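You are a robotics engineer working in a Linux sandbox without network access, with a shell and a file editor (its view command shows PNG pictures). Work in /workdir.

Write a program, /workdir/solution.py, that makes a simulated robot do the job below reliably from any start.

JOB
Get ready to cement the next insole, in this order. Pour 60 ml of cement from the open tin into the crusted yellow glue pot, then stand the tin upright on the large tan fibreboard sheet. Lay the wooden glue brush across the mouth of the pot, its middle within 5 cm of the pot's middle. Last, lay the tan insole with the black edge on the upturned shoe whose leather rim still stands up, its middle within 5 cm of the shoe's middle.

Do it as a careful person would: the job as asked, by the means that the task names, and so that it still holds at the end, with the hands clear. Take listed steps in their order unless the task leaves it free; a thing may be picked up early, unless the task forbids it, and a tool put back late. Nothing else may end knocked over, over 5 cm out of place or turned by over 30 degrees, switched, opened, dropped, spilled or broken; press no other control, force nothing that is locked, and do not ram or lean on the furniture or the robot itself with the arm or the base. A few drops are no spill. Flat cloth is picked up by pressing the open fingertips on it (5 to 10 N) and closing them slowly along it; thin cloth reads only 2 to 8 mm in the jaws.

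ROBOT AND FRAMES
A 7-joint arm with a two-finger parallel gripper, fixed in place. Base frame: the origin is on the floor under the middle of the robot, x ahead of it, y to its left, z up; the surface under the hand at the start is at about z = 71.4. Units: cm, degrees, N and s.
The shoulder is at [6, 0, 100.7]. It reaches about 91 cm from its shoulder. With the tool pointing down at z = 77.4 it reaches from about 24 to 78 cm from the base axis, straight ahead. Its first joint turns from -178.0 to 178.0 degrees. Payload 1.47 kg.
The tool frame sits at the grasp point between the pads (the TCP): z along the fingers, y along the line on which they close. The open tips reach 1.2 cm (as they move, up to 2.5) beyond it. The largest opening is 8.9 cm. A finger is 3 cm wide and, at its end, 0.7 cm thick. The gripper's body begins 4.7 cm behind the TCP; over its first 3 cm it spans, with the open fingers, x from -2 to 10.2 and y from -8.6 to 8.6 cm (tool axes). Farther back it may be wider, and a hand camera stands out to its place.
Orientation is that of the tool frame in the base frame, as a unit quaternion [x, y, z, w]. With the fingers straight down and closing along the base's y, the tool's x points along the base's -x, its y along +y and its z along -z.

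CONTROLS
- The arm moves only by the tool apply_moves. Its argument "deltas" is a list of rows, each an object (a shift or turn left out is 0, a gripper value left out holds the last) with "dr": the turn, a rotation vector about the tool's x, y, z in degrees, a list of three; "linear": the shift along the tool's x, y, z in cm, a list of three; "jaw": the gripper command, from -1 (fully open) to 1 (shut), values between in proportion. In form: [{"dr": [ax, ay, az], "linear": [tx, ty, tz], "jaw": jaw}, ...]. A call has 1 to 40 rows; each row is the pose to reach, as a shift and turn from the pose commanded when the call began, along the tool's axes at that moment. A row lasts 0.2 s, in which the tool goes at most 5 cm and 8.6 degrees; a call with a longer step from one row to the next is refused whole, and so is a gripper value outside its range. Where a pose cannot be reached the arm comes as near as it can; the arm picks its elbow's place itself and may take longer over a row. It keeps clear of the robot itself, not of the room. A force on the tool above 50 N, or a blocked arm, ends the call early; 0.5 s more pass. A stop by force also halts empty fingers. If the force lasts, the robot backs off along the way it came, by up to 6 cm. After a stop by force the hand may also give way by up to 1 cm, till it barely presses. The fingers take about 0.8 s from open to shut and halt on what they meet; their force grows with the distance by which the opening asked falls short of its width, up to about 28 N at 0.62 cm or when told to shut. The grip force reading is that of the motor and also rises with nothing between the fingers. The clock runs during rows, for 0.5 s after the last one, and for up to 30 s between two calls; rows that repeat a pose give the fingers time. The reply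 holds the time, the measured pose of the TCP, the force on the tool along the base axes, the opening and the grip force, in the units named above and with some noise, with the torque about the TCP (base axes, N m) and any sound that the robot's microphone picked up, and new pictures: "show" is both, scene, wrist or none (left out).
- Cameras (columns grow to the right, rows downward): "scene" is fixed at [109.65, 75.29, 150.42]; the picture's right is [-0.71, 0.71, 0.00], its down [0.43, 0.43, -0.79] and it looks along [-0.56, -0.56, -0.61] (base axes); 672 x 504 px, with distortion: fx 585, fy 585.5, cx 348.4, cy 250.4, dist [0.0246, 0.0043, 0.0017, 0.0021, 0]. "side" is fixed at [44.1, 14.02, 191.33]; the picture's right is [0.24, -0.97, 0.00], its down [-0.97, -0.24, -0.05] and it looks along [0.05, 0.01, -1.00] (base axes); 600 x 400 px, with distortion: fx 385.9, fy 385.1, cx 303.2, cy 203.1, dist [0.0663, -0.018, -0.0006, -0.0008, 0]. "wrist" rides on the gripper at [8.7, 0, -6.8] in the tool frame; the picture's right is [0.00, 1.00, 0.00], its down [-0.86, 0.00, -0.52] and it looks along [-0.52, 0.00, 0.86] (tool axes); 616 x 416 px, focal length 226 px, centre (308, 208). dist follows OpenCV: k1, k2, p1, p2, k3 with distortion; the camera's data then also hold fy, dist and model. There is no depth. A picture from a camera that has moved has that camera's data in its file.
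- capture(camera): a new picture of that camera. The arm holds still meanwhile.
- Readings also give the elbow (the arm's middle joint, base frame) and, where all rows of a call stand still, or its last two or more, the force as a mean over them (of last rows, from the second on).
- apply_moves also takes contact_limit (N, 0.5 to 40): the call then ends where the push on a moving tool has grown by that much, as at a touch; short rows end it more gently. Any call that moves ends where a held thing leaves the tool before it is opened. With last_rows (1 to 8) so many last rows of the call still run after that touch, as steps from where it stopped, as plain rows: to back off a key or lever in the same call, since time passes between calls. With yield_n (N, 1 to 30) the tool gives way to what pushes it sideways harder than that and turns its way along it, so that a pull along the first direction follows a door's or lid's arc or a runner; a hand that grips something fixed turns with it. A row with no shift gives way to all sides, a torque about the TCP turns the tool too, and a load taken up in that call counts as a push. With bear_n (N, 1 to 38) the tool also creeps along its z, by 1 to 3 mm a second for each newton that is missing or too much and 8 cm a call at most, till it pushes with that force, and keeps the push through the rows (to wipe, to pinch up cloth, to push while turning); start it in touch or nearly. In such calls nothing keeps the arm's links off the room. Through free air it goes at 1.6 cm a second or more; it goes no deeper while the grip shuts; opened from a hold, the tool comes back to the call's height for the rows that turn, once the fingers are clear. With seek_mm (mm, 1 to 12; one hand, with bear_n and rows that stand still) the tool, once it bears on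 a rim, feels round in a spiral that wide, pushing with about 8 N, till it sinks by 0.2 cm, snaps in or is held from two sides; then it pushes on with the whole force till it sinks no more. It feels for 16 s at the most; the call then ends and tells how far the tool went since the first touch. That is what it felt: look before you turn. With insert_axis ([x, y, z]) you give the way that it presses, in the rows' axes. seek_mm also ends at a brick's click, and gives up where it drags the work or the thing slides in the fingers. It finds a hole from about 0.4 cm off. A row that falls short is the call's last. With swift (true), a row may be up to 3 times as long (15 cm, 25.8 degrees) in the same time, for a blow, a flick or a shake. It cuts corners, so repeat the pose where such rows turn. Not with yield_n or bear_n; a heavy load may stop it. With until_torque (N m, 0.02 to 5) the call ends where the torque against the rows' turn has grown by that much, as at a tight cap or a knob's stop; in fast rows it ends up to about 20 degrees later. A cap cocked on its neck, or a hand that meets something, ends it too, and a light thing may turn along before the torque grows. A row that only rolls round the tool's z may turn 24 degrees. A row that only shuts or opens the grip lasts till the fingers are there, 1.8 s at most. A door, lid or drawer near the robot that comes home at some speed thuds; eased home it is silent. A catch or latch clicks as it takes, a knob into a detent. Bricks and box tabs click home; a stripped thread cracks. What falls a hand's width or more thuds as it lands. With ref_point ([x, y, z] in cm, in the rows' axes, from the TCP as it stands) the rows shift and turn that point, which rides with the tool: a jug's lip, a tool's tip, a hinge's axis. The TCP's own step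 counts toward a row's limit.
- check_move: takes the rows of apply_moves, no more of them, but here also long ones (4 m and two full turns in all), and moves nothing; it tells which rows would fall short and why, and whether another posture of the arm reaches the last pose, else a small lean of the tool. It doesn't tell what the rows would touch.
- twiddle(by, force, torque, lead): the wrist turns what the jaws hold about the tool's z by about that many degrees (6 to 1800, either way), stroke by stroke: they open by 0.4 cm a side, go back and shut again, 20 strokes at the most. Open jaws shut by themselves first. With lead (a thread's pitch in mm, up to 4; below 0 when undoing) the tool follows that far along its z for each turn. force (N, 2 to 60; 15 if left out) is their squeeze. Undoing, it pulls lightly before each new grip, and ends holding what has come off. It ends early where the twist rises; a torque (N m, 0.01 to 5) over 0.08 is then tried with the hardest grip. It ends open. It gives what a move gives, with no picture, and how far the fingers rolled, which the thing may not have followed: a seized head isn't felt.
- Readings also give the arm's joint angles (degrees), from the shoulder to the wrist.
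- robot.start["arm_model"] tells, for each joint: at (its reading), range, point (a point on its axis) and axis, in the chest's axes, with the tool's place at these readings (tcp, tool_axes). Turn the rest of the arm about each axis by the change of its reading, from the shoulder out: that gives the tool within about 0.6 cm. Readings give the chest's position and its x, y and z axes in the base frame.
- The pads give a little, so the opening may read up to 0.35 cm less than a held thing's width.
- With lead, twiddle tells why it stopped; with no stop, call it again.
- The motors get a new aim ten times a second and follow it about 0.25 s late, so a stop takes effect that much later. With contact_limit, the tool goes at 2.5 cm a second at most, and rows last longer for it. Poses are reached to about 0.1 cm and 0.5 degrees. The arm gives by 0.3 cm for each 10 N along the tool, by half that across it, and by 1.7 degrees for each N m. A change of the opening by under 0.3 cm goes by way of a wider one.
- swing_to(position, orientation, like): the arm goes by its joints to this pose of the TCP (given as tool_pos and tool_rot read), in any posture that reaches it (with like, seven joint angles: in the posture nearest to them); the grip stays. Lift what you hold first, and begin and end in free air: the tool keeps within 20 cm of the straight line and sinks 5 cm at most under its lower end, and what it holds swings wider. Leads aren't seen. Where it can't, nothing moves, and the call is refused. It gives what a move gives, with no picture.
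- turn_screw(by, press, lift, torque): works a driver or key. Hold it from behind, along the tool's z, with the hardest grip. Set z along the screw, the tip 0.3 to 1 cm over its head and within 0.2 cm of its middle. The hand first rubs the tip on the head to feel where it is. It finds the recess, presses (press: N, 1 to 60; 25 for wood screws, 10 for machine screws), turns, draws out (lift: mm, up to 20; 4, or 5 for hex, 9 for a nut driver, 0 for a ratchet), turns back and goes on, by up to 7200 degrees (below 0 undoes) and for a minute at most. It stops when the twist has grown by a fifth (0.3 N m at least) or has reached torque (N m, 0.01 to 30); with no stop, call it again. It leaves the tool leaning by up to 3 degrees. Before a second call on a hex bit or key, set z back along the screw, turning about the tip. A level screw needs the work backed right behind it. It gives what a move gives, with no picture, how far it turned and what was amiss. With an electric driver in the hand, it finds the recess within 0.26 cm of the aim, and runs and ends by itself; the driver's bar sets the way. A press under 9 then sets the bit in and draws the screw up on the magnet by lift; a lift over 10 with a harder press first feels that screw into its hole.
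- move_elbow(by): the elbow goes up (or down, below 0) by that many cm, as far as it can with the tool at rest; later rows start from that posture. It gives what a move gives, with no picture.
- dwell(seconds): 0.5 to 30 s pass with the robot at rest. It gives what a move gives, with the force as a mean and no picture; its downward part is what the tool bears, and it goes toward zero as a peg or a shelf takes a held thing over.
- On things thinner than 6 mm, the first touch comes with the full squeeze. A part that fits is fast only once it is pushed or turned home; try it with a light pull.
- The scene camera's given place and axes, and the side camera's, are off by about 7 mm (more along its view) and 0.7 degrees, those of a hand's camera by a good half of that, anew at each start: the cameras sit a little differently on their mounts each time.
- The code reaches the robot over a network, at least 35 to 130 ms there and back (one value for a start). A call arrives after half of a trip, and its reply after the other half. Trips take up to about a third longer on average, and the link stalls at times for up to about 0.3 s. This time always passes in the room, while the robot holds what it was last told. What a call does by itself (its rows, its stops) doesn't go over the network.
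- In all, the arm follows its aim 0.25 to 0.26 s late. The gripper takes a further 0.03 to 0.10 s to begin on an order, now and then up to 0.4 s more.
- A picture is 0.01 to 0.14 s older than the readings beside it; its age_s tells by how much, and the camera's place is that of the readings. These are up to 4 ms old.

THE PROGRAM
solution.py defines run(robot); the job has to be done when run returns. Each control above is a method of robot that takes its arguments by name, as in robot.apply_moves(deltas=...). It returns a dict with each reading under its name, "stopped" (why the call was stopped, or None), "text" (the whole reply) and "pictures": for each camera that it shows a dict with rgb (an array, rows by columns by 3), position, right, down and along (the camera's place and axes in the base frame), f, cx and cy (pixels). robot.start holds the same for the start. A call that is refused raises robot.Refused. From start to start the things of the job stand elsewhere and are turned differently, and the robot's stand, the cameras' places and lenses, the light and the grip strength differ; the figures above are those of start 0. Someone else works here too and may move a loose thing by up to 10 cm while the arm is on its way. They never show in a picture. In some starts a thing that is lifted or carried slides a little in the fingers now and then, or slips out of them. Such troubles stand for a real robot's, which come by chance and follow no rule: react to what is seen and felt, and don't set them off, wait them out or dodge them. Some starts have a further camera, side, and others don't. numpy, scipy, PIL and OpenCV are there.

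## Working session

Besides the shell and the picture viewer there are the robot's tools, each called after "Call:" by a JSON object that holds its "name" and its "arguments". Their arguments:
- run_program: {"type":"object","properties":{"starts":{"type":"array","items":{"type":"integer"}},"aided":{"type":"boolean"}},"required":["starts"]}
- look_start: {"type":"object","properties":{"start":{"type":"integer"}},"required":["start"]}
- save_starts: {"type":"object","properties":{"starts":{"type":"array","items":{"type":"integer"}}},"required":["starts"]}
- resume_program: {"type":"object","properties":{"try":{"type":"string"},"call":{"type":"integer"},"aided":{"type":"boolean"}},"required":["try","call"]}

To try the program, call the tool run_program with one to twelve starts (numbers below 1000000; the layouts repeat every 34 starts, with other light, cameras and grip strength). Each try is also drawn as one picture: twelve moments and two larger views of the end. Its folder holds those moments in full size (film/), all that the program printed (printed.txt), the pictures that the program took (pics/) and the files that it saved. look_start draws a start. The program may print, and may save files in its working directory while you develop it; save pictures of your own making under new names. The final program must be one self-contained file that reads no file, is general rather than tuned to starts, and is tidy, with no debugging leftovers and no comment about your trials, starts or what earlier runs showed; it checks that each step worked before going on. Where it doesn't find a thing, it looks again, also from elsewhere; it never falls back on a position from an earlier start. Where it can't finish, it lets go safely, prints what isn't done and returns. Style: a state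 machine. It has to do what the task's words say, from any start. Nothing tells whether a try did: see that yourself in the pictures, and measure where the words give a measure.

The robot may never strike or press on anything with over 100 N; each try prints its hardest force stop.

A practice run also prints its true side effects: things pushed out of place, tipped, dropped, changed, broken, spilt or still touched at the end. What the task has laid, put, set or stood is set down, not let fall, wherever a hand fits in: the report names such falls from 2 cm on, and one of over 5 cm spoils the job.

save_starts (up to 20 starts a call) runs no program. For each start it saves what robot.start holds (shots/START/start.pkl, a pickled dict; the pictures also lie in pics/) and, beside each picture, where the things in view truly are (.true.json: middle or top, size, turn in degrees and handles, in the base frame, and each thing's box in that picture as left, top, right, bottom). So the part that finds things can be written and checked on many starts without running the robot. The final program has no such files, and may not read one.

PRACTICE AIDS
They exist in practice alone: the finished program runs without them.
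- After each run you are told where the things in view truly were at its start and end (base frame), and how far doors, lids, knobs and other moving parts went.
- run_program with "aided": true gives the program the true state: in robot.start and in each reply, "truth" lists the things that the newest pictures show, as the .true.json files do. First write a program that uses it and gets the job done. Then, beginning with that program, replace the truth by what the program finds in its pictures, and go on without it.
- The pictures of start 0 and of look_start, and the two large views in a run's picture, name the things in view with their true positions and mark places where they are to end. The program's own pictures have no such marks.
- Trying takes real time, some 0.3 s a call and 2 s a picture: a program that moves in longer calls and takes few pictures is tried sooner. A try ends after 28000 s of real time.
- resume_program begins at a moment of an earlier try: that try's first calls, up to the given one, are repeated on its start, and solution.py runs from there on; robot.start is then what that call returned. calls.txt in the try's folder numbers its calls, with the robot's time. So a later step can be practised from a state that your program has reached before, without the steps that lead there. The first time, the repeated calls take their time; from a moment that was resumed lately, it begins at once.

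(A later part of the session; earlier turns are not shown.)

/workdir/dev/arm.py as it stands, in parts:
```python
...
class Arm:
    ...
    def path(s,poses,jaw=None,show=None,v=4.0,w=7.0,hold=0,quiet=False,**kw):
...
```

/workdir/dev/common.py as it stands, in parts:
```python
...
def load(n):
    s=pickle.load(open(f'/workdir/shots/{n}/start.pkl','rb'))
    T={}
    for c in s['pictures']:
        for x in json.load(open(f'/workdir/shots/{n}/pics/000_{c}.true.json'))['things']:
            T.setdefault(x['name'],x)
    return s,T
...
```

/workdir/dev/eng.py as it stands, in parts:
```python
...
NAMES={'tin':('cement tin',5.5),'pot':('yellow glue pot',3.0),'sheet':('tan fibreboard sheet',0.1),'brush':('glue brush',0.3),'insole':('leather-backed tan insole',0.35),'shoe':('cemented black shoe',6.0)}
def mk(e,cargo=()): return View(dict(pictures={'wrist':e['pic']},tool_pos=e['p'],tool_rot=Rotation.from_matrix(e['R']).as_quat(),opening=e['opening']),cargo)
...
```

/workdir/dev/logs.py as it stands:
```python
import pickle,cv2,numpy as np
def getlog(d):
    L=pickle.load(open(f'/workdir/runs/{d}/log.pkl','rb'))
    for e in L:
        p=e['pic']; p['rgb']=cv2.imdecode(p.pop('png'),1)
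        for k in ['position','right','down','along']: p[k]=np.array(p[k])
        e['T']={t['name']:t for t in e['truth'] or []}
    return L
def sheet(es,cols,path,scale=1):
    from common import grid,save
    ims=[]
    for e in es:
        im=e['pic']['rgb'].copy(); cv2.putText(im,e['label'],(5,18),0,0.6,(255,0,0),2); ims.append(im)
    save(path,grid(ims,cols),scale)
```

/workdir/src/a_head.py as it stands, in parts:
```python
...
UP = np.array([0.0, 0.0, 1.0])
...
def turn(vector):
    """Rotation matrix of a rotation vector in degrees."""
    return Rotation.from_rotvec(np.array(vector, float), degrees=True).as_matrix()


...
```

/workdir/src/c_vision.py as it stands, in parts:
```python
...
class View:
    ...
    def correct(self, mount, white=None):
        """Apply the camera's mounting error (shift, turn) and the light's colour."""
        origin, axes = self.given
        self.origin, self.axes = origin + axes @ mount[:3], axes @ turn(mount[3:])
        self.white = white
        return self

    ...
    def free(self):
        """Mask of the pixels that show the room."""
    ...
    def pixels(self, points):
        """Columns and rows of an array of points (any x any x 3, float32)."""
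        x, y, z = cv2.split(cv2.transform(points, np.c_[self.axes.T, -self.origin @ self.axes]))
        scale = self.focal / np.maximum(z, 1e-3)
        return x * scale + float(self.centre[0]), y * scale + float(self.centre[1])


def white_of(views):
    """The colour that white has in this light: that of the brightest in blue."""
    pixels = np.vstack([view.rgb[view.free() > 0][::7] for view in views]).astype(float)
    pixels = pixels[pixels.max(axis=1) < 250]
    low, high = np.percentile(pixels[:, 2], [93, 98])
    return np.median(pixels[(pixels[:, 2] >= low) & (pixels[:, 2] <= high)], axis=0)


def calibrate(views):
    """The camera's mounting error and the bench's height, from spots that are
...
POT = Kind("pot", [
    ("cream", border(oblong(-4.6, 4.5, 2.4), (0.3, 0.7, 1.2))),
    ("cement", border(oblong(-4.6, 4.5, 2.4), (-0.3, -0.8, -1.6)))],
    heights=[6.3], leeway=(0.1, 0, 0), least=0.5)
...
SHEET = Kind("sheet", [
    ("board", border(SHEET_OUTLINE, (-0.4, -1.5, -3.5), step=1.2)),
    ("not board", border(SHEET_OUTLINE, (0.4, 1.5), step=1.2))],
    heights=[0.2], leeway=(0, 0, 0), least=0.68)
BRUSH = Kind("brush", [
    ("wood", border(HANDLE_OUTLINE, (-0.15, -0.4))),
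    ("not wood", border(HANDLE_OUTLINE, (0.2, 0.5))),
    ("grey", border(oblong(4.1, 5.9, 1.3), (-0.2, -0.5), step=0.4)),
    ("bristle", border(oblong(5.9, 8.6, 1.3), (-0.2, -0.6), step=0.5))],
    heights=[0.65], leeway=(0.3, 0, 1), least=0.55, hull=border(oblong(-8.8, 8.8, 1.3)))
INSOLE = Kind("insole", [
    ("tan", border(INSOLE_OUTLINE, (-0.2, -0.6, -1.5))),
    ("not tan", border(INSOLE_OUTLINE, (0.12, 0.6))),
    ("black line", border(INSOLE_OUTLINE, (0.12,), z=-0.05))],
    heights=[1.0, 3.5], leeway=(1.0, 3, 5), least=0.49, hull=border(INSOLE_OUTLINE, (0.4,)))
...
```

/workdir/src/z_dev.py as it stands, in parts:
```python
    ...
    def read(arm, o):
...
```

View /workdir/out/p141.png

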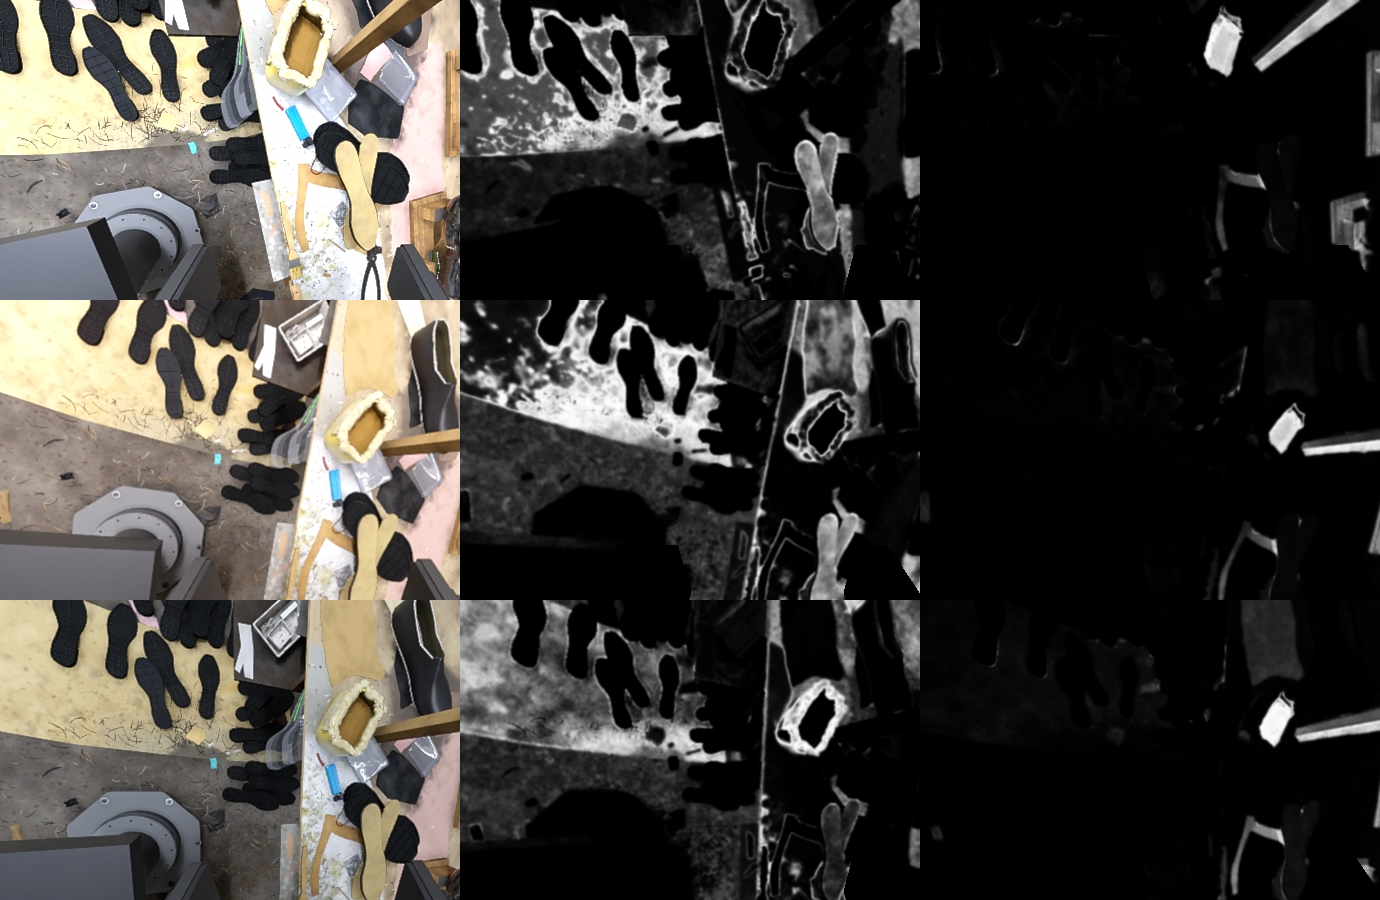

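```bash
cd /workdir; cat > dev/cache2.py <<'E'
# caches survey views + truth + calibration of every logged run
exec(open('/workdir/dev/eng.py').read())
import glob,pickle
os.makedirs('/tmp/sv',exist_ok=True); seen=set()
for d in sorted(glob.glob('/workdir/runs/0[12]*_start*')+glob.glob('/workdir/runs/0[3-9]*_start*'),reverse=True):
    d=os.path.basename(d); n=d.split('start')[1]
    if int(d[:3])<16 or n in seen or not os.path.exists(f'/workdir/runs/{d}/log.pkl'): continue
    L=getlog(d); W=[e for e in L if e['label'].endswith('survey')][:7]
    if len(W)<7 or not any(e['T'] for e in W): continue
    seen.add(n)
    if os.path.exists(f'/tmp/sv/{n}.pkl'): continue
    T={}
    for e in W: T.update(e['T'])
    m,b=calibrate([mk(e) for e in W])
    pickle.dump(dict(d=d,W=W,T=T,mount=m,bench=b),open(f'/tmp/sv/{n}.pkl','wb'))
print(len(seen))
E
python3 dev/cache2.py; cat > dev/cols.py <<'E'
exec(open('/workdir/dev/eng.py').read())
import glob,pickle
def pose(kind,T):
    n,dz=NAMES[kind.name]; q=T[n]; return np.array(q['centre'])+dz*UP, turn(q['yaw']*UP)
def sample(S,kind,T,k):
    p,R=pose(kind,T); P=kind.parts[k][1]@R.T+p; out=[]
    for v in S:
        x,y=v.pixels(P[:,None].astype(np.float32)); x,y=x[:,0].round().astype(int),y[:,0].round().astype(int)
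        ok=(x>=0)&(x<616)&(y>=0)&(y<416); ok[ok]=v.free()[y[ok],x[ok]]>0; out.append(v.rgb[y[ok],x[ok]])
    return np.median(np.vstack(out),axis=0).astype(int)
if __name__=='__main__':
  rows=[]
  for f in sorted(glob.glob('/tmp/sv/*.pkl')):
    c=pickle.load(open(f,'rb')); S=[mk(e).correct(c['mount']) for e in c['W']]; T=c['T']; w=white_of(S)
    px=np.vstack([v.rgb[v.free()>0][::7] for v in S])
    cs=[sample(S,POT,T,0),sample(S,POT,T,1),sample(S,SHEET,T,0),sample(S,INSOLE,T,0),sample(S,BRUSH,T,0)]
    rows.append((cs[2][1],'%s w%s clip%2.0f%% med%3d '%(f[8:-4],w.astype(int),100*(px.max(1)>=250).mean(),np.median(px[:,1]))+' '.join('%3d,%3d,%3d |'%tuple(x) for x in cs)))
  print('rim cement sheet insole wood')
  for _,r in sorted(rows): print(r)
E
python3 dev/cols.py
```

```text
41
rim cement sheet insole wood
247 w[158 159 159] clip 0% med 96 171,163,133 | 102, 77, 36 | 167,143, 98 | 141,127, 90 | 149,130, 96 |
140 w[187 181 173] clip 0% med103 191,175,134 | 113, 81, 34 | 185,153, 98 | 166,143, 95 | 186,159,113 |
124 w[166 174 182] clip 0% med104 176,175,151 | 100, 81, 43 | 171,154,112 | 147,137,103 | 172,159,129 |
179 w[176 175 176] clip 0% med109 187,177,146 | 105, 79, 38 | 181,155,107 | 158,141,101 | 169,147,110 |
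123 w[188 187 188] clip 0% med102 190,179,146 | 114, 85, 40 | 183,156,108 | 164,146,105 | 190,166,128 |
142 w[196 190 185] clip 0% med101 194,178,138 | 106, 75, 32 | 188,156,102 | 170,147,100 | 188,160,116 |
138 w[194 193 195] clip 0% med114 190,179,148 |  98, 72, 34 | 187,159,112 | 166,147,107 | 192,168,131 |
110 w[187 189 191] clip 0% med108 191,183,152 | 114, 88, 44 | 184,160,113 | 166,150,110 | 177,158,123 |
129 w[191 191 192] clip 0% med104 188,178,146 | 111, 81, 41 | 185,160,112 | 166,148,108 | 188,166,129 |
237 w[191 187 185] clip 0% med114 202,188,153 | 117, 86, 41 | 194,162,111 | 173,150,107 | 186,157,115 |
132 w[188 190 196] clip 0% med110 190,183,154 |  95, 71, 34 | 186,163,119 | 167,152,114 | 193,173,139 |
119 w[189 195 203] clip 0% med109 193,188,159 | 110, 85, 45 | 187,164,120 | 167,154,116 | 193,175,143 |
216 w[205 191 185] clip 0% med105 209,186,149 | 130, 94, 46 | 201,164,113 | 183,154,111 | 202,167,124 |
122 w[197 193 195] clip 0% med107 204,190,157 | 123, 92, 46 | 195,165,117 | 173,151,111 | 196,170,134 |
238 w[191 188 188] clip 0% med114 199,186,155 | 125, 94, 48 | 196,167,118 | 167,147,107 | 192,168,132 |
126 w[193 186 180] clip 0% med112 202,186,148 | 119, 85, 40 | 204,168,112 | 175,150,104 | 203,173,131 |
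205 w[190 194 201] clip 0% med120 193,187,160 | 115, 92, 50 | 191,168,125 | 170,155,120 | 192,173,143 |
267 w[212 204 200] clip 0% med122 203,185,147 | 104, 73, 31 | 202,168,114 | 187,161,114 | 211,180,136 |
113 w[188 191 191] clip 0% med117 192,186,154 | 116, 91, 45 | 191,169,120 | 169,154,113 | 188,171,136 |
118 w[189 199 213] clip 2% med121 195,196,172 | 116, 94, 51 | 185,169,128 | 174,165,131 | 196,183,152 |
217 w[194 192 193] clip 0% med113 203,190,156 | 107, 82, 41 | 199,169,118 | 175,154,112 | 185,158,121 |
133 w[205 205 209] clip 0% med121 202,192,162 | 123, 95, 49 | 194,170,123 | 183,164,124 | 206,185,148 |
139 w[194 194 193] clip 0% med110 202,191,155 | 120, 91, 44 | 197,170,118 | 175,156,113 | 188,166,126 |
143 w[195 200 205] clip 0% med112 195,189,160 | 114, 91, 49 | 193,170,123 | 172,159,120 | 190,173,138 |
121 w[208 203 207] clip 0% med116 206,192,160 | 126, 94, 48 | 201,171,123 | 184,161,120 | 196,172,135 |
260 w[194 191 192] clip 1% med119 207,196,164 | 124, 93, 47 | 201,171,121 | 175,155,113 | 183,158,124 |
131 w[196 195 200] clip 0% med118 206,194,162 | 108, 81, 42 | 201,172,124 | 178,157,118 | 199,175,142 |
134 w[202 200 197] clip 0% med121 208,194,158 | 124, 92, 43 | 201,172,119 | 181,159,115 | 202,177,137 |
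128 w[209 203 197] clip 1% med115 215,198,156 | 135, 98, 45 | 208,173,114 | 186,160,110 | 206,175,129 |
213 w[185 186 187] clip 0% med120 199,191,163 | 121, 98, 52 | 197,173,127 | 165,150,112 | 179,159,126 |
116 w[211 207 200] clip 0% med125 210,195,153 | 122, 91, 41 | 206,175,116 | 187,163,113 | 207,180,135 |
120 w[205 202 205] clip 1% med118 214,200,169 | 132, 99, 51 | 207,175,125 | 187,164,121 | 205,179,142 |
170 w[205 201 196] clip 1% med122 215,200,161 | 117, 86, 41 | 209,177,121 | 184,162,114 | 212,184,138 |
151 w[203 204 203] clip 1% med113 213,202,164 | 128, 98, 47 | 207,178,124 | 178,159,114 | 193,169,129 |
204 w[216 211 211] clip 2% med133 221,207,170 | 129,100, 50 | 217,185,131 | 193,169,123 | 226,197,153 |
130 w[221 217 218] clip 2% med128 221,208,172 | 130, 94, 46 | 220,191,137 | 200,178,132 | 224,197,155 |
127 w[216 219 217] clip 3% med134 223,216,178 | 133,103, 52 | 216,192,135 | 200,183,134 | 230,208,162 |
168 w[210 209 200] clip 1% med132 215,207,164 | 136,104, 49 | 220,193,130 | 193,173,121 | 206,187,141 |
125 w[223 221 214] clip 2% med137 235,222,180 | 155,118, 58 | 231,201,138 | 202,181,129 | 221,196,149 |
146 w[229 222 220] clip11% med159 249,239,208 | 172,136, 70 | 245,218,162 | 224,202,152 | 234,212,172 |
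141 w[216 216 219] clip18% med155 255,254,224 | 155,126, 69 | 254,232,172 | 237,218,167 | 255,240,196 |
```

```bash
cd /workdir; cat > dev/quant.py <<'E'
exec(open('/workdir/dev/eng.py').read())
import glob,pickle
Q=[5,10,20,30,40,50,60,70,75,80,85,90,93,96,98,99.5]
print(Q)
for n in (247,140,124,123,143,133,128,127,125,130,146,141):
    c=pickle.load(open(f'/tmp/sv/{n}.pkl','rb')); S=[mk(e) for e in c['W']]
    px=np.vstack([v.rgb[v.free()>0][::3] for v in S])
    print(n,'G',' '.join('%3d'%x for x in np.percentile(px[:,1],Q)),' B',' '.join('%3d'%x for x in np.percentile(px[:,2],Q[7:])), 'per view',[int(np.percentile(v.rgb[v.free()>0][:,2],95)) for v in S])
E
python3 dev/quant.py
```

```text
[5, 10, 20, 30, 40, 50, 60, 70, 75, 80, 85, 90, 93, 96, 98, 99.5]
247 G  15  22  38  63  79  96 114 127 133 138 144 150 157 166 177 206  B 107 115 123 131 139 148 162 178 201 per view [150, 144, 155, 154, 149, 172, 170]
140 G  17  24  43  64  82 103 125 140 147 153 160 168 175 186 197 214  B 110 118 127 137 150 160 176 189 206 per view [146, 160, 172, 165, 183, 185, 169]
124 G  18  25  45  71  87 103 121 135 141 147 154 162 169 179 190 211  B 121 130 138 147 159 170 185 198 219 per view [172, 172, 177, 181, 178, 191, 180]
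123 G  18  25  45  68  86 102 123 140 147 154 160 170 179 191 202 220  B 118 127 136 145 158 171 191 203 222 per view [167, 166, 167, 175, 191, 199, 197]
143 G  19  27  48  73  93 112 137 152 160 168 176 186 195 208 217 236  B 136 144 154 164 177 190 210 224 242 per view [166, 180, 208, 193, 202, 216, 222]
133 G  23  31  56  80  99 121 141 158 164 170 176 186 196 208 218 228  B 135 144 155 165 178 194 211 221 231 per view [180, 180, 202, 201, 211, 216, 217]
128 G  20  27  50  76  94 114 139 157 164 170 177 189 198 211 223 254  B 126 136 145 154 166 184 206 219 254 per view [173, 171, 187, 202, 203, 205, 213]
127 G  26  34  59  88 111 134 156 176 184 191 201 214 225 238 252 255  B 150 161 172 182 199 217 237 251 255 per view [211, 222, 221, 224, 239, 252, 224]
125 G  27  37  66  95 116 136 159 178 187 195 204 214 222 231 242 254  B 148 158 166 176 191 207 221 233 250 per view [205, 202, 206, 219, 233, 216, 216]
130 G  24  35  61  85 108 128 153 171 179 188 197 209 217 227 238 254  B 148 157 168 181 197 211 226 238 254 per view [204, 201, 237, 220, 209, 241, 217]
146 G  35  48  81 115 138 159 182 200 208 215 224 235 243 253 255 255  B 176 185 194 206 221 232 249 255 255 per view [220, 223, 251, 225, 244, 249, 254]
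141 G  33  43  74 110 134 155 183 206 215 225 237 252 255 255 255 255  B 185 197 209 222 241 253 255 255 255 per view [254, 253, 252, 254, 255, 255, 255]
```

```bash
cd /workdir; ls; wc -l src/*; cat mk.sh; cat src/a_head.py src/b_arm.py
```

```text
dev
mk.sh
out
pics
runs
shots
solution.py
src
start0
   76 src/a_head.py
  151 src/b_arm.py
  311 src/c_vision.py
  502 src/d_job.py
  149 src/truth_job.py
  104 src/z_dev.py
 1293 total
#!/bin/sh
cd /workdir; cat src/a_head.py src/b_arm.py src/c_vision.py src/d_job.py > solution.py
[ "$1" = dev ] && cat src/z_dev.py >> solution.py
python3 -c "exec(open('solution.py').read())" && wc -l solution.py
"""Pour cement into the glue pot, stand the tin on the fibreboard sheet, lay the
brush across the pot and lay the insole on the upturned shoe.

Lengths are in cm, angles in degrees and forces in N, all in the base frame.
"""
import contextlib
import itertools
from collections import Counter
from types import SimpleNamespace as Thing

import cv2
import numpy as np
from scipy.optimize import least_squares
from scipy.spatial.distance import cdist
from scipy.spatial.transform import Rotation

UP = np.array([0.0, 0.0, 1.0])


class Trouble(Exception):
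    """A step did not work out; the message tells what was seen or felt."""


class Slipped(Trouble):
    """The thing that was being carried has left the fingers."""


# ---------------------------------------------------------------- geometry

def unit(v):
    return v / np.linalg.norm(v, axis=-1, keepdims=True)


def sin(angle):
    return np.sin(np.radians(angle))


def cos(angle):
    return np.cos(np.radians(angle))


def wrap(angle, period=360):
    return (angle + period / 2) % period - period / 2


def heading(angle):
    return np.array([cos(angle), sin(angle), 0.0])


def azimuth(v):
    return np.degrees(np.arctan2(v[1], v[0]))


def at_height(p, z):
    return np.array([p[0], p[1], z])


def apart(p, q):
    """Horizontal distance between two points."""
    return np.hypot(p[0] - q[0], p[1] - q[1])


def turn(vector):
    """Rotation matrix of a rotation vector in degrees."""
    return Rotation.from_rotvec(np.array(vector, float), degrees=True).as_matrix()


def turn_vector(matrix):
    return Rotation.from_matrix(matrix).as_rotvec(degrees=True)


def hand(camera, toward=0.0, lean=0.0):
    """Tool axes with the camera on the side `camera` and the fingers pointing
    down, then leaned so that they point toward the azimuth `toward`."""
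    down = turn(camera * UP) @ np.diag([1.0, -1.0, -1.0])
    return turn(lean * heading(toward - 90)) @ down
# --------------------------------------------------------------------- arm

FULL_OPENING = 8.87
FINGER_LENGTH = 2.5       # how far the nearly shut tips reach beyond the TCP
ARM_REACH = 64.0          # shoulder to wrist, a little short of the full stretch
WRIST_BACK, WRIST_ASIDE = 24.7, 7.6


def fingertip(opening):
    """How far the tips reach beyond the TCP; they move on a 5.5 cm link."""
    return FINGER_LENGTH - 5.5 + np.sqrt(5.5 ** 2 - (opening / 2 - 0.89) ** 2)


class Arm:
    """Moves the tool along arcs round the shoulder, which keeps the last joint
    inside its range and the elbow over the arm."""

    def __init__(self, robot):
        self.robot = robot
        start = robot.start
        self.shoulder = (np.array(start["chest position"]) + np.array(
            start["arm_model"]["point"][0]) @ np.array(start["chest axes"]))
        self.gripping = False
        self.read(start)

    def read(self, reply):
        self.reply = reply
        self.p = np.array(reply["tool_pos"], float)
        self.R = Rotation.from_quat(reply["tool_rot"]).as_matrix()
        self.opening = reply["opening"]
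        if self.gripping and (self.opening < 0.3 or "left the tool" in (reply["stopped"] or "")):
            self.gripping = False
            raise Slipped("it slipped out of the fingers")
        return reply

    def bearing(self, p):
        return azimuth(p - self.shoulder)

    def radius(self, p):
        return apart(p, self.shoulder)

    def point(self, bearing, radius, z):
        return at_height(self.shoulder + radius * heading(bearing), z)

    def reaches(self, p, R):
        way = p - WRIST_BACK * R[:, 2] - self.shoulder
        across = np.linalg.norm(np.cross(way, R[:, 2])) - WRIST_ASIDE
        return np.hypot(way @ R[:, 2], across) <= ARM_REACH

    def to_polar(self, p, R):
        """Bearing, radius, height, spin and the two leans of a pose."""
        bearing = self.bearing(p)
        local = turn(-bearing * UP) @ R
        toward, lean = azimuth(local[:, 2]), np.degrees(np.arccos(np.clip(-local[2, 2], -1, 1)))
        tip = lean * heading(toward - 90)
        spin = azimuth((turn(-tip) @ local)[:, 0])
        return np.array([bearing, self.radius(p), p[2], spin, tip[0], tip[1]])

    def from_polar(self, q):
        bearing, radius, z, spin, *tip = q
        return self.point(bearing, radius, z), turn(bearing * UP) @ turn([*tip, 0]) @ hand(spin)

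    def steps(self, poses, speed=20, rate=36):
        """Poses 0.2 s apart through the given ones, eased in and out."""
        knots = [self.to_polar(self.p, self.R)] + [self.to_polar(*pose) for pose in poses]
        fine = np.vstack([np.linspace(a, b, 12) for a, b in zip(knots, knots[1:])])
        places, axes = map(np.array, zip(*map(self.from_polar, fine)))
        shift = np.linalg.norm(np.diff(places, axis=0), axis=1)
        swing = np.linalg.norm(turn_vector(axes[1:] @ axes[:-1].transpose(0, 2, 1)), axis=1)
        cost = np.r_[0, np.cumsum(np.maximum(shift / speed, swing / rate) / 0.2 + 1e-9)]
        count = np.arange(1, int(np.ceil(cost[-1])) + 3)
        pace = np.cumsum(np.minimum(3, np.minimum(count, count[::-1])) / 3)
        marks = pace / pace[-1] * cost[-1]
        columns = [np.interp(marks, cost, column) for column in fine.T]
        return [self.from_polar(q) for q in np.transpose(columns)]

    def follow(self, poses, speed=20, rate=36, opening=None, look=False, touch=None):
        """Go through the poses at `speed` cm/s and `rate` degrees/s at most.
        With `touch`, stop at a push of that many N and tell whether one came."""
        steps = self.steps(poses, speed, rate)
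        steps += steps[-1:] * (3 if look else 0)
        while steps:
            rows = []
            for p, R in steps[:40]:
                dr = turn_vector(self.R.T @ R)
                if rows and np.linalg.norm(dr) > 165:
                    break
                rows.append({"linear": (self.R.T @ (p - self.p)).tolist(), "dr": dr.tolist()})
                if opening is not None:
                    rows[-1]["jaw"] = 1 - 2 * opening / FULL_OPENING
            steps = steps[len(rows):]
            options = {"contact_limit": touch} if touch else {}
            if look and not steps:
                options["show"] = "wrist"
            stopped = self.read(self.robot.apply_moves(deltas=rows, **options))["stopped"]
            if stopped and touch:
                return True
            if stopped:
                raise Trouble("the arm was stopped: " + stopped)
        if np.linalg.norm(self.p - poses[-1][0]) > 1.0:
            raise Trouble("the arm fell short of its aim")
        return False

    def move(self, p, R=None, **options):
        return self.follow([(p, self.R if R is None else R)], **options)

    def set_fingers(self, opening, seconds=0.0):
        """Bring the fingers to an opening (0 grips), evenly over `seconds`."""
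        self.gripping = False
        widths = np.linspace(self.opening, opening, int(seconds / 0.2) + 2)[1:].tolist()
        rows = [{"jaw": float(np.clip(1 - 2 * w / FULL_OPENING, -1, 1))} for w in widths + [opening] * 3]
        self.read(self.robot.apply_moves(deltas=rows))

    def swing(self, R):
        """Turn the tool to R where it is, into the posture with the elbow on top."""
        bearing, radius, _, spin, *_ = self.to_polar(self.p, R)
        like = [bearing, 2 * (radius - 48), 0, 190 - 1.6 * radius, 0, 70, -spin]
        self.read(self.robot.swing_to(position=self.p.tolist(), like=[float(angle) for angle in like],
                                      orientation=Rotation.from_matrix(R).as_quat().tolist()))

    def raise_elbow(self, may_swing=False):
        """Bring the elbow back over the arm when it has strayed to one side."""
        stray = abs(self.reply["joint angles"][2])
        with contextlib.suppress(self.robot.Refused):
            if may_swing and stray > 60:
                self.swing(self.R)
            elif stray > 15:
                self.read(self.robot.move_elbow(by=20))

    def weigh(self, seconds):
        """The load that hangs on the tool, as a mean over that time."""
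        spells = int(np.ceil(seconds / 30))
        forces = [self.read(self.robot.dwell(seconds=seconds / spells))["mean force"][2]
                  for _ in range(spells)]
        return -np.mean(forces)


def clearance(pole, p, R, opening, cargo):
    """The gap between an upright obstacle and the hand at a pose, with the points
    `cargo` (tool frame) in it."""
    points = (pole.line - p) @ R
    wide = max(opening / 2 + 4.2, 5.8)
    boxes = np.array([[-1.5, 1.5, -opening / 2 - 1.5, opening / 2 + 1.5, -3, 2.5],   # fingers
                      [-2, 2, -wide, wide, -9, -3],                                  # their links
                      [-3.8, 3.8, -5.4, 5.4, -16, -6.5],                             # body
                      [-6, 0, -2.5, 2.5, -13, -8],                                   # plug
                      [0, 10.5, -2.6, 2.6, -13, -4.7]])[:, None]                     # camera
    outside = np.maximum(np.maximum(boxes[..., 0::2] - points, points - boxes[..., 1::2]), 0)
    wrist = np.linspace([0, 0, -16], [0, 0, -26], 6)
    return min(np.linalg.norm(outside, axis=2).min(), cdist(points, wrist).min() - 5.5,
               *(cdist(points, hull).min() for hull in cargo)) - pole.radius
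```

```bash
cd /workdir; cat src/c_vision.py
```

```text
# ---------------------------------------------------------------- pictures

# Colours against white: log(red/green) and its spread, log(green/blue) and its
# spread, and the lowest and highest log brightness.
COLOURS = {
    "tan": (0.11, 0.04, 0.33, 0.08, -1.2, 0.3),
    "wood": (0.14, 0.045, 0.31, 0.10, -1.1, 0.4),
    "board": (0.14, 0.035, 0.36, 0.08, -0.8, 0.4),
    "bristle": (0.11, 0.05, 0.44, 0.12, -1.1, 0.4),
    "cream": (0.05, 0.035, 0.20, 0.08, -0.8, 0.5),
    "cement": (0.28, 0.10, 0.62, 0.20, -1.9, -0.1),
    "brown": (0.27, 0.10, 0.45, 0.16, -1.9, -0.1),
    "green": (-0.35, 0.17, 0.08, 0.10, -1.9, 0.0),
    "grey": (0.0, 0.04, 0.0, 0.06, -1.2, 0.6),
    "dim": (0.0, 9.0, 0.0, 9.0, -9.0, -0.7),
    "black": (0.0, 0.25, 0.0, 0.35, -9.0, -1.0),
}


def block(low, high):
    return np.array(list(itertools.product(*zip(low, high))), float)


def gripper_blocks(opening):
    """Convex pieces, in the tool frame, that cover the fingers and the palm."""
    tip, half = fingertip(opening), opening / 2
    pad = block([-1.6, half - 0.15, tip - 4.2], [1.6, half + 1.1, tip + 0.1])
    link = np.vstack([block([-1.9, half - 0.2, tip - 5.4], [1.9, half + 2.3, tip - 3.6]),
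                      block([-2.0, 1.0, -7.0], [2.0, 6.2, -6.5])])
    return [pad, link, pad * [1, -1, 1], link * [1, -1, 1]]


class View:
    """A picture of the hand camera, with the hand and what it holds blanked."""

    def __init__(self, reply, cargo=()):
        picture = reply["pictures"]["wrist"]
        self.rgb = picture["rgb"]
        self.focal, self.centre = picture["f"], np.array([picture["cx"], picture["cy"]])
        left, _, right = np.linalg.svd(np.transpose([picture[k] for k in ("right", "down", "along")]))
        self.given = np.array(picture["position"], float), left @ right
        self.origin, self.axes = self.given
        self.white, self.layers = None, {}
        self.p, self.R = np.array(reply["tool_pos"]), Rotation.from_quat(reply["tool_rot"]).as_matrix()
        self.blanked = [*gripper_blocks(reply["opening"]), *cargo]

    def correct(self, mount, white=None):
        """Apply the camera's mounting error (shift, turn) and the light's colour."""
        origin, axes = self.given
        self.origin, self.axes = origin + axes @ mount[:3], axes @ turn(mount[3:])
        self.white = white
        return self

    def rays(self, pixels):
        return np.c_[(pixels - self.centre) / self.focal, np.ones(len(pixels))] @ self.axes.T

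    def free(self):
        """Mask of the pixels that show the room."""
        mask = np.ones(self.rgb.shape[:2], np.uint8)
        mask[int(0.87 * len(mask)):] = 0
        for corners in self.blanked:
            local = (corners @ self.R.T + self.p - self.origin) @ self.axes
            pixels = self.focal * local[:, :2] / np.maximum(local[:, 2:], 1) + self.centre
            cv2.fillConvexPoly(mask, cv2.convexHull(pixels.astype(np.int32)), 0)
        return cv2.erode(mask, np.ones((5, 5), np.uint8))

    def layer(self, name):
        """How well each pixel fits a colour or feature, 0 to 1; NaN where blanked."""
        if name.startswith("not ") and name not in self.layers:
            self.layers[name] = 1 - self.layer(name[4:])
        if name not in self.layers:
            tone = np.log((cv2.GaussianBlur(self.rgb.astype(np.float32), (0, 0), 0.6) + 8) / (self.white + 8))
            red, green, blue = cv2.split(tone.astype(np.float32))
            if name in COLOURS:
                u, du, v, dv, low, high = COLOURS[name]
                outside = np.maximum(0, np.maximum(low - green, green - high))
                fit = np.exp(-0.5 * (((red - green - u) / du) ** 2 + ((green - blue - v) / dv) ** 2
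                                     + (outside / 0.2) ** 2))
            elif name == "edge":
                slopes = [cv2.Sobel(c, -1, i, 1 - i) for c in (green, 2 * (red - blue)) for i in (0, 1)]
                fit = np.tanh(np.sqrt(sum(s ** 2 for s in slopes)))
            else:
                channel, kind = (blue, cv2.MORPH_TOPHAT) if name == "white line" else (red, cv2.MORPH_BLACKHAT)
                fit = np.tanh(2 * cv2.morphologyEx(channel, kind, np.ones((7, 7), np.uint8)))
            fit = cv2.GaussianBlur(fit, (0, 0), 0.8)
            self.layers[name] = np.where(self.free(), fit, np.nan).astype(np.float32)
        return self.layers[name]

    def pixels(self, points):
        """Columns and rows of an array of points (any x any x 3, float32)."""
        x, y, z = cv2.split(cv2.transform(points, np.c_[self.axes.T, -self.origin @ self.axes]))
        scale = self.focal / np.maximum(z, 1e-3)
        return x * scale + float(self.centre[0]), y * scale + float(self.centre[1])


def white_of(views):
    """The colour that white has in this light: that of the brightest in blue."""
    pixels = np.vstack([view.rgb[view.free() > 0][::7] for view in views]).astype(float)
    pixels = pixels[pixels.max(axis=1) < 250]
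    low, high = np.percentile(pixels[:, 2], [93, 98])
    return np.median(pixels[(pixels[:, 2] >= low) & (pixels[:, 2] <= high)], axis=0)


def calibrate(views):
    """The camera's mounting error and the bench's height, from spots that are
    seen in two pictures."""
    sift = cv2.SIFT_create(1500, contrastThreshold=0.02)
    spots = [sift.detectAndCompute(cv2.cvtColor(v.rgb, cv2.COLOR_RGB2GRAY), v.free()) for v in views]
    pairs = []
    for (a, (keys_a, marks_a)), (b, (keys_b, marks_b)) in itertools.combinations(zip(views, spots), 2):
        if min(len(keys_a), len(keys_b)) < 2 or np.linalg.norm(a.origin - b.origin) < 3:
            continue
        pixels = np.array([keys_a[m.queryIdx].pt + keys_b[m.trainIdx].pt
                           for m, rival in cv2.BFMatcher().knnMatch(marks_a, marks_b, k=2)
                           if m.distance < 0.7 * rival.distance]) - 0.25
        if len(pixels) > 5:
            pairs.append((a, b, pixels))
    if sum(len(pixels) for *_, pixels in pairs) < 150:
        raise Trouble("too few spots of the bench are seen twice")

    def meet(mount):
        """By how many pixels each two rays miss, and the heights where they meet."""
        misses, heights = [], []
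        for a, b, pixels in pairs:
            one, two = a.correct(mount).rays(pixels[:, :2]), b.correct(mount).rays(pixels[:, 2:])
            normal, base = np.cross(one, two), b.origin - a.origin
            square = (normal ** 2).sum(axis=1) + 1e-9
            first, second = ((np.cross(base, ray) * normal).sum(axis=1) / square for ray in (two, one))
            misses.append(a.focal * (normal @ base) / np.sqrt(square) / np.hypot(first, second))
            heights.append(a.origin[2] + first * one[:, 2])
        return np.concatenate(misses), np.concatenate(heights)

    mount = np.zeros(6)
    for scale in (2, 0.7, 0.3):
        mount = least_squares(lambda x: meet(x)[0], mount, loss="cauchy", f_scale=scale).x
    misses, heights = meet(mount)
    heights = heights[(np.abs(misses) < 0.5) & (heights > 40)]
    crowd = (np.abs(heights[:, None] - heights) < 0.3).sum(axis=1)
    return mount, np.median(heights[np.abs(heights - heights[crowd.argmax()]) < 0.4])


# ------------------------------------------------------------------ things

def border(corners, offsets=(0,), z=0.0, step=0.7):
    """Points round an anticlockwise polygon, pushed outward by each offset."""
    loop = np.array([*corners, corners[0]], float)
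    run = np.r_[0, np.cumsum(np.linalg.norm(np.diff(loop, axis=0), axis=1))]
    marks = np.linspace(0, run[-1], int(run[-1] / step), endpoint=False)
    points = np.transpose([np.interp(marks, run, column) for column in loop.T] + [np.full(len(marks), z)])
    outward = np.cross(unit(np.roll(points, -1, axis=0) - np.roll(points, 1, axis=0)), UP)
    return np.vstack([points + offset * outward for offset in offsets])


def oblong(x0, x1, half):
    return [(x0, -half), (x1, -half), (x1, half), (x0, half)]


def arcs(span, *rings):
    """Points on rings (radius, z), up to `span` degrees to both sides of +x."""
    return np.array([at_height(radius * heading(angle), z)
                     for radius, z in rings for angle in np.linspace(-span, span, 3 + span // 5)])


def strands(*offsets):
    return np.array([[0, y, z] for y in offsets for z in range(6, 46)], float)


class Kind:
    """What a thing looks like, in a frame of its own that lies in its top.

    parts:   (layer, points) that a picture should show
    heights: where that frame may be above the bench
    leeway:  how far its height, roll and pitch may differ from that and from level
    least:   the likeness from which on it counts as seen
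    hull:    points that enclose it, for things that are carried
    round_:  it has no front, so its +x is taken to face the camera
    """

    def __init__(self, name, parts, heights, leeway, least, hull=None, round_=False):
        shuffle = np.random.default_rng(0).permutation
        self.name, self.parts = name, [(layer, shuffle(points)) for layer, points in parts]
        self.heights, self.least, self.hull, self.round = heights, least, hull, round_
        self.spread = np.array([0.7, 0.7, *leeway, 0 if round_ else 5])


INSOLE_OUTLINE = [
    (-13.1, 0), (-12.6, -1.4), (-11.4, -2.2), (-9, -2.45), (-4, -2.0), (-1.6, -1.85), (0, -2.0), (3.1, -3.15),
    (4.6, -3.45), (7.1, -3.5), (9, -3.15), (11, -2.3), (13.05, -1.0), (13.05, 0.8), (11, 2.0), (9, 2.8),
    (7.1, 3.3), (4.6, 3.5), (2, 3.35), (-2, 2.7), (-6, 2.5), (-10, 2.5), (-11.3, 2.35), (-12.5, 1.6)]
SHOE_RIM = [
    (-13.6, -1.5), (-11.2, -2.75), (-5.6, -2.65), (-1, -3.15), (2, -3.9), (8.4, -3.95), (13.8, -1.4),
    (13.8, 1.8), (8.4, 4.1), (4, 3.5), (1.5, 2.6), (-2, 2.0), (-5.5, 2.2), (-11, 2.85), (-13.6, 1.6)]
SHEET_OUTLINE = [
    (-10.2, -8), (-1.1, -7.4), (4.4, -6.3), (10.3, -4.2), (8.3, -1.7), (7.2, 1.3), (7.1, 6.8), (5.3, 8.3),
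    (0.7, 5.7), (-5.7, 3.8), (-10.8, 1.5)]
HANDLE_OUTLINE = [
    (-8.6, -0.5), (-4, -0.75), (1.8, -0.5), (3.9, -1.15), (3.9, 1.15), (1.8, 0.5), (-4, 0.75), (-8.6, 0.5)]

TIN = Kind("tin", [
    ("white line", arcs(180, (2.93, 0))),
    ("edge", arcs(180, (2.93, 0))),
    ("green", np.vstack([arcs(70, (3.12, -1.65)), arcs(40, (4.5, -3.1), (4.5, -3.7))])),
    ("grey", arcs(100, (3.5, -2.0), (4.1, -2.35))),
    ("dim", arcs(100, (1.0, 0), (2.3, 0)))],
    heights=[11.0], leeway=(0.3, 1, 1), least=0.41, round_=True,
    hull=arcs(180, (3.1, 0), (4.6, -2.5), (4.6, -5), (4.6, -8), (4.6, -11)))
POT = Kind("pot", [
    ("cream", border(oblong(-4.6, 4.5, 2.4), (0.3, 0.7, 1.2))),
    ("cement", border(oblong(-4.6, 4.5, 2.4), (-0.3, -0.8, -1.6)))],
    heights=[6.3], leeway=(0.1, 0, 0), least=0.5)
POST = Kind("post", [
    ("brown", strands(-0.6, 0, 0.6)),
    ("edge", strands(-1.4, 1.4)),
    ("not brown", strands(-2.4, 2.4))],
    heights=[0.0], leeway=(0, 4, 4), least=0.5, round_=True)
SHEET = Kind("sheet", [
    ("board", border(SHEET_OUTLINE, (-0.4, -1.5, -3.5), step=1.2)),
    ("not board", border(SHEET_OUTLINE, (0.4, 1.5), step=1.2))],
    heights=[0.2], leeway=(0, 0, 0), least=0.68)
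BRUSH = Kind("brush", [
    ("wood", border(HANDLE_OUTLINE, (-0.15, -0.4))),
    ("not wood", border(HANDLE_OUTLINE, (0.2, 0.5))),
    ("grey", border(oblong(4.1, 5.9, 1.3), (-0.2, -0.5), step=0.4)),
    ("bristle", border(oblong(5.9, 8.6, 1.3), (-0.2, -0.6), step=0.5))],
    heights=[0.65], leeway=(0.3, 0, 1), least=0.55, hull=border(oblong(-8.8, 8.8, 1.3)))
INSOLE = Kind("insole", [
    ("tan", border(INSOLE_OUTLINE, (-0.2, -0.6, -1.5))),
    ("not tan", border(INSOLE_OUTLINE, (0.12, 0.6))),
    ("black line", border(INSOLE_OUTLINE, (0.12,), z=-0.05))],
    heights=[1.0, 3.5], leeway=(1.0, 3, 5), least=0.49, hull=border(INSOLE_OUTLINE, (0.4,)))
SHOE = Kind("shoe", [
    ("cream", border(SHOE_RIM, (-1.0, -1.8), z=-1.3)),
    ("white line", border(SHOE_RIM, step=0.5)),
    ("black", border(SHOE_RIM, (0.1,), z=-1.2)),
    ("not cream", border(SHOE_RIM, (0.7,)))],
    heights=[12.4], leeway=(0.3, 0, 0), least=0.45)


def placed(points, places, axes):
    """A thing's points at each of many poses: points x poses x 3."""
    matrix = np.concatenate([axes, places[:, :, None]], axis=2).reshape(-1, 4).astype(np.float32)
    return (np.c_[points, np.ones(len(points))].astype(np.float32) @ matrix.T).reshape(len(points), -1, 3)


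def facing(view, places, axes):
    """The axes of round things, turned so that their +x is toward the camera."""
    side = unit(np.cross(axes[:, :, 2], view.origin - places))
    return np.stack([np.cross(side, axes[:, :, 2]), side, axes[:, :, 2]], axis=2)


def likeness(kind, views, places, axes, detail=None):
    """How well the pictures show the thing at each pose, from 0 to 1, judged by
    `detail` points of each part. A point that no picture shows counts as 0.2."""
    fit = 1.0
    turned = [facing(view, places, axes) for view in views] if kind.round else None
    for layer, points in kind.parts:
        points, total, count = points[:detail], 0.0, 0
        world = placed(points, places, axes)
        for number, view in enumerate(views):
            if kind.round:
                world = placed(points, places, turned[number])
            values = cv2.remap(view.layer(layer), *view.pixels(world), cv2.INTER_LINEAR, borderValue=np.nan)
            total, count = total + np.fmax(values, 0), count + np.isfinite(values).astype(np.float32)
        fit = fit * ((total + 0.002) / (count + 0.01)).mean(axis=0)
    return fit ** (1 / len(kind.parts))


def refine(kind, views, p, R, spread, rounds=14):
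    """Improve a pose by drawing ever closer guesses round the best ones."""
    random = np.random.default_rng(0)
    mean, scatter = np.zeros(6), np.eye(6)
    for _ in range(rounds):
        guesses = np.vstack([mean, random.multivariate_normal(mean, scatter, 200)])
        places, axes = p + (guesses * spread)[:, :3] @ R.T, R @ turn((guesses * spread)[:, 3:])
        fits = likeness(kind, views, places, axes)
        best = np.argsort(0.002 * (guesses ** 2).sum(axis=1) - fits)[:25]
        steps = guesses[best] - mean
        mean, scatter = guesses[best].mean(axis=0), 0.3 * scatter + 0.7 * steps.T @ steps / len(best)
    first = best[0]
    return Thing(p=places[first], R=axes[first], yaw=azimuth(axes[first, :, 0]), fit=fits[first])


def search(kind, views, places):
    """The best match of a thing at any of the places, turned any way."""
    yaws = np.arange(0, 1 if kind.round else 360, 10)
    axes = turn(yaws[:, None] * UP)
    spots, turns = np.indices((len(places), len(yaws))).reshape(2, -1)
    for detail, keep in ((4, 40000), (12, 2000), (None, 2000)):
        fits = [likeness(kind, views, places[spots[i:i + 8000]], axes[turns[i:i + 8000]], detail)
                for i in range(0, len(spots), 8000)]
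        best = np.argsort(-np.concatenate(fits))[:keep]
        spots, turns = spots[best], turns[best]
    found = []
    while len(spots) and len(found) < 6:
        p, yaw = places[spots[0]], yaws[turns[0]]
        found.append(refine(kind, views, p, axes[turns[0]], kind.spread, rounds=6))
        others = apart(places[spots].T, p) + np.abs(wrap(yaws[turns] - yaw)) / 10 > 3
        spots, turns = spots[others], turns[others]
    best = max(found, key=lambda thing: thing.fit)
    reverse = refine(kind, views, best.p, best.R @ turn(180 * UP), kind.spread, rounds=6)
    best = max(best, reverse, key=lambda thing: thing.fit)
    return refine(kind, views, best.p, best.R, kind.spread / 2)


def grid(centre, reach, heights):
    """Places 1 cm apart, up to `reach` from a centre, at each of the heights."""
    offsets = np.mgrid[-reach:reach + 1, -reach:reach + 1].reshape(2, -1).T
    level = centre[:2] + offsets[np.hypot(*offsets.T) <= reach]
    return np.vstack([np.c_[level, np.full(len(level), z)] for z in heights])
```

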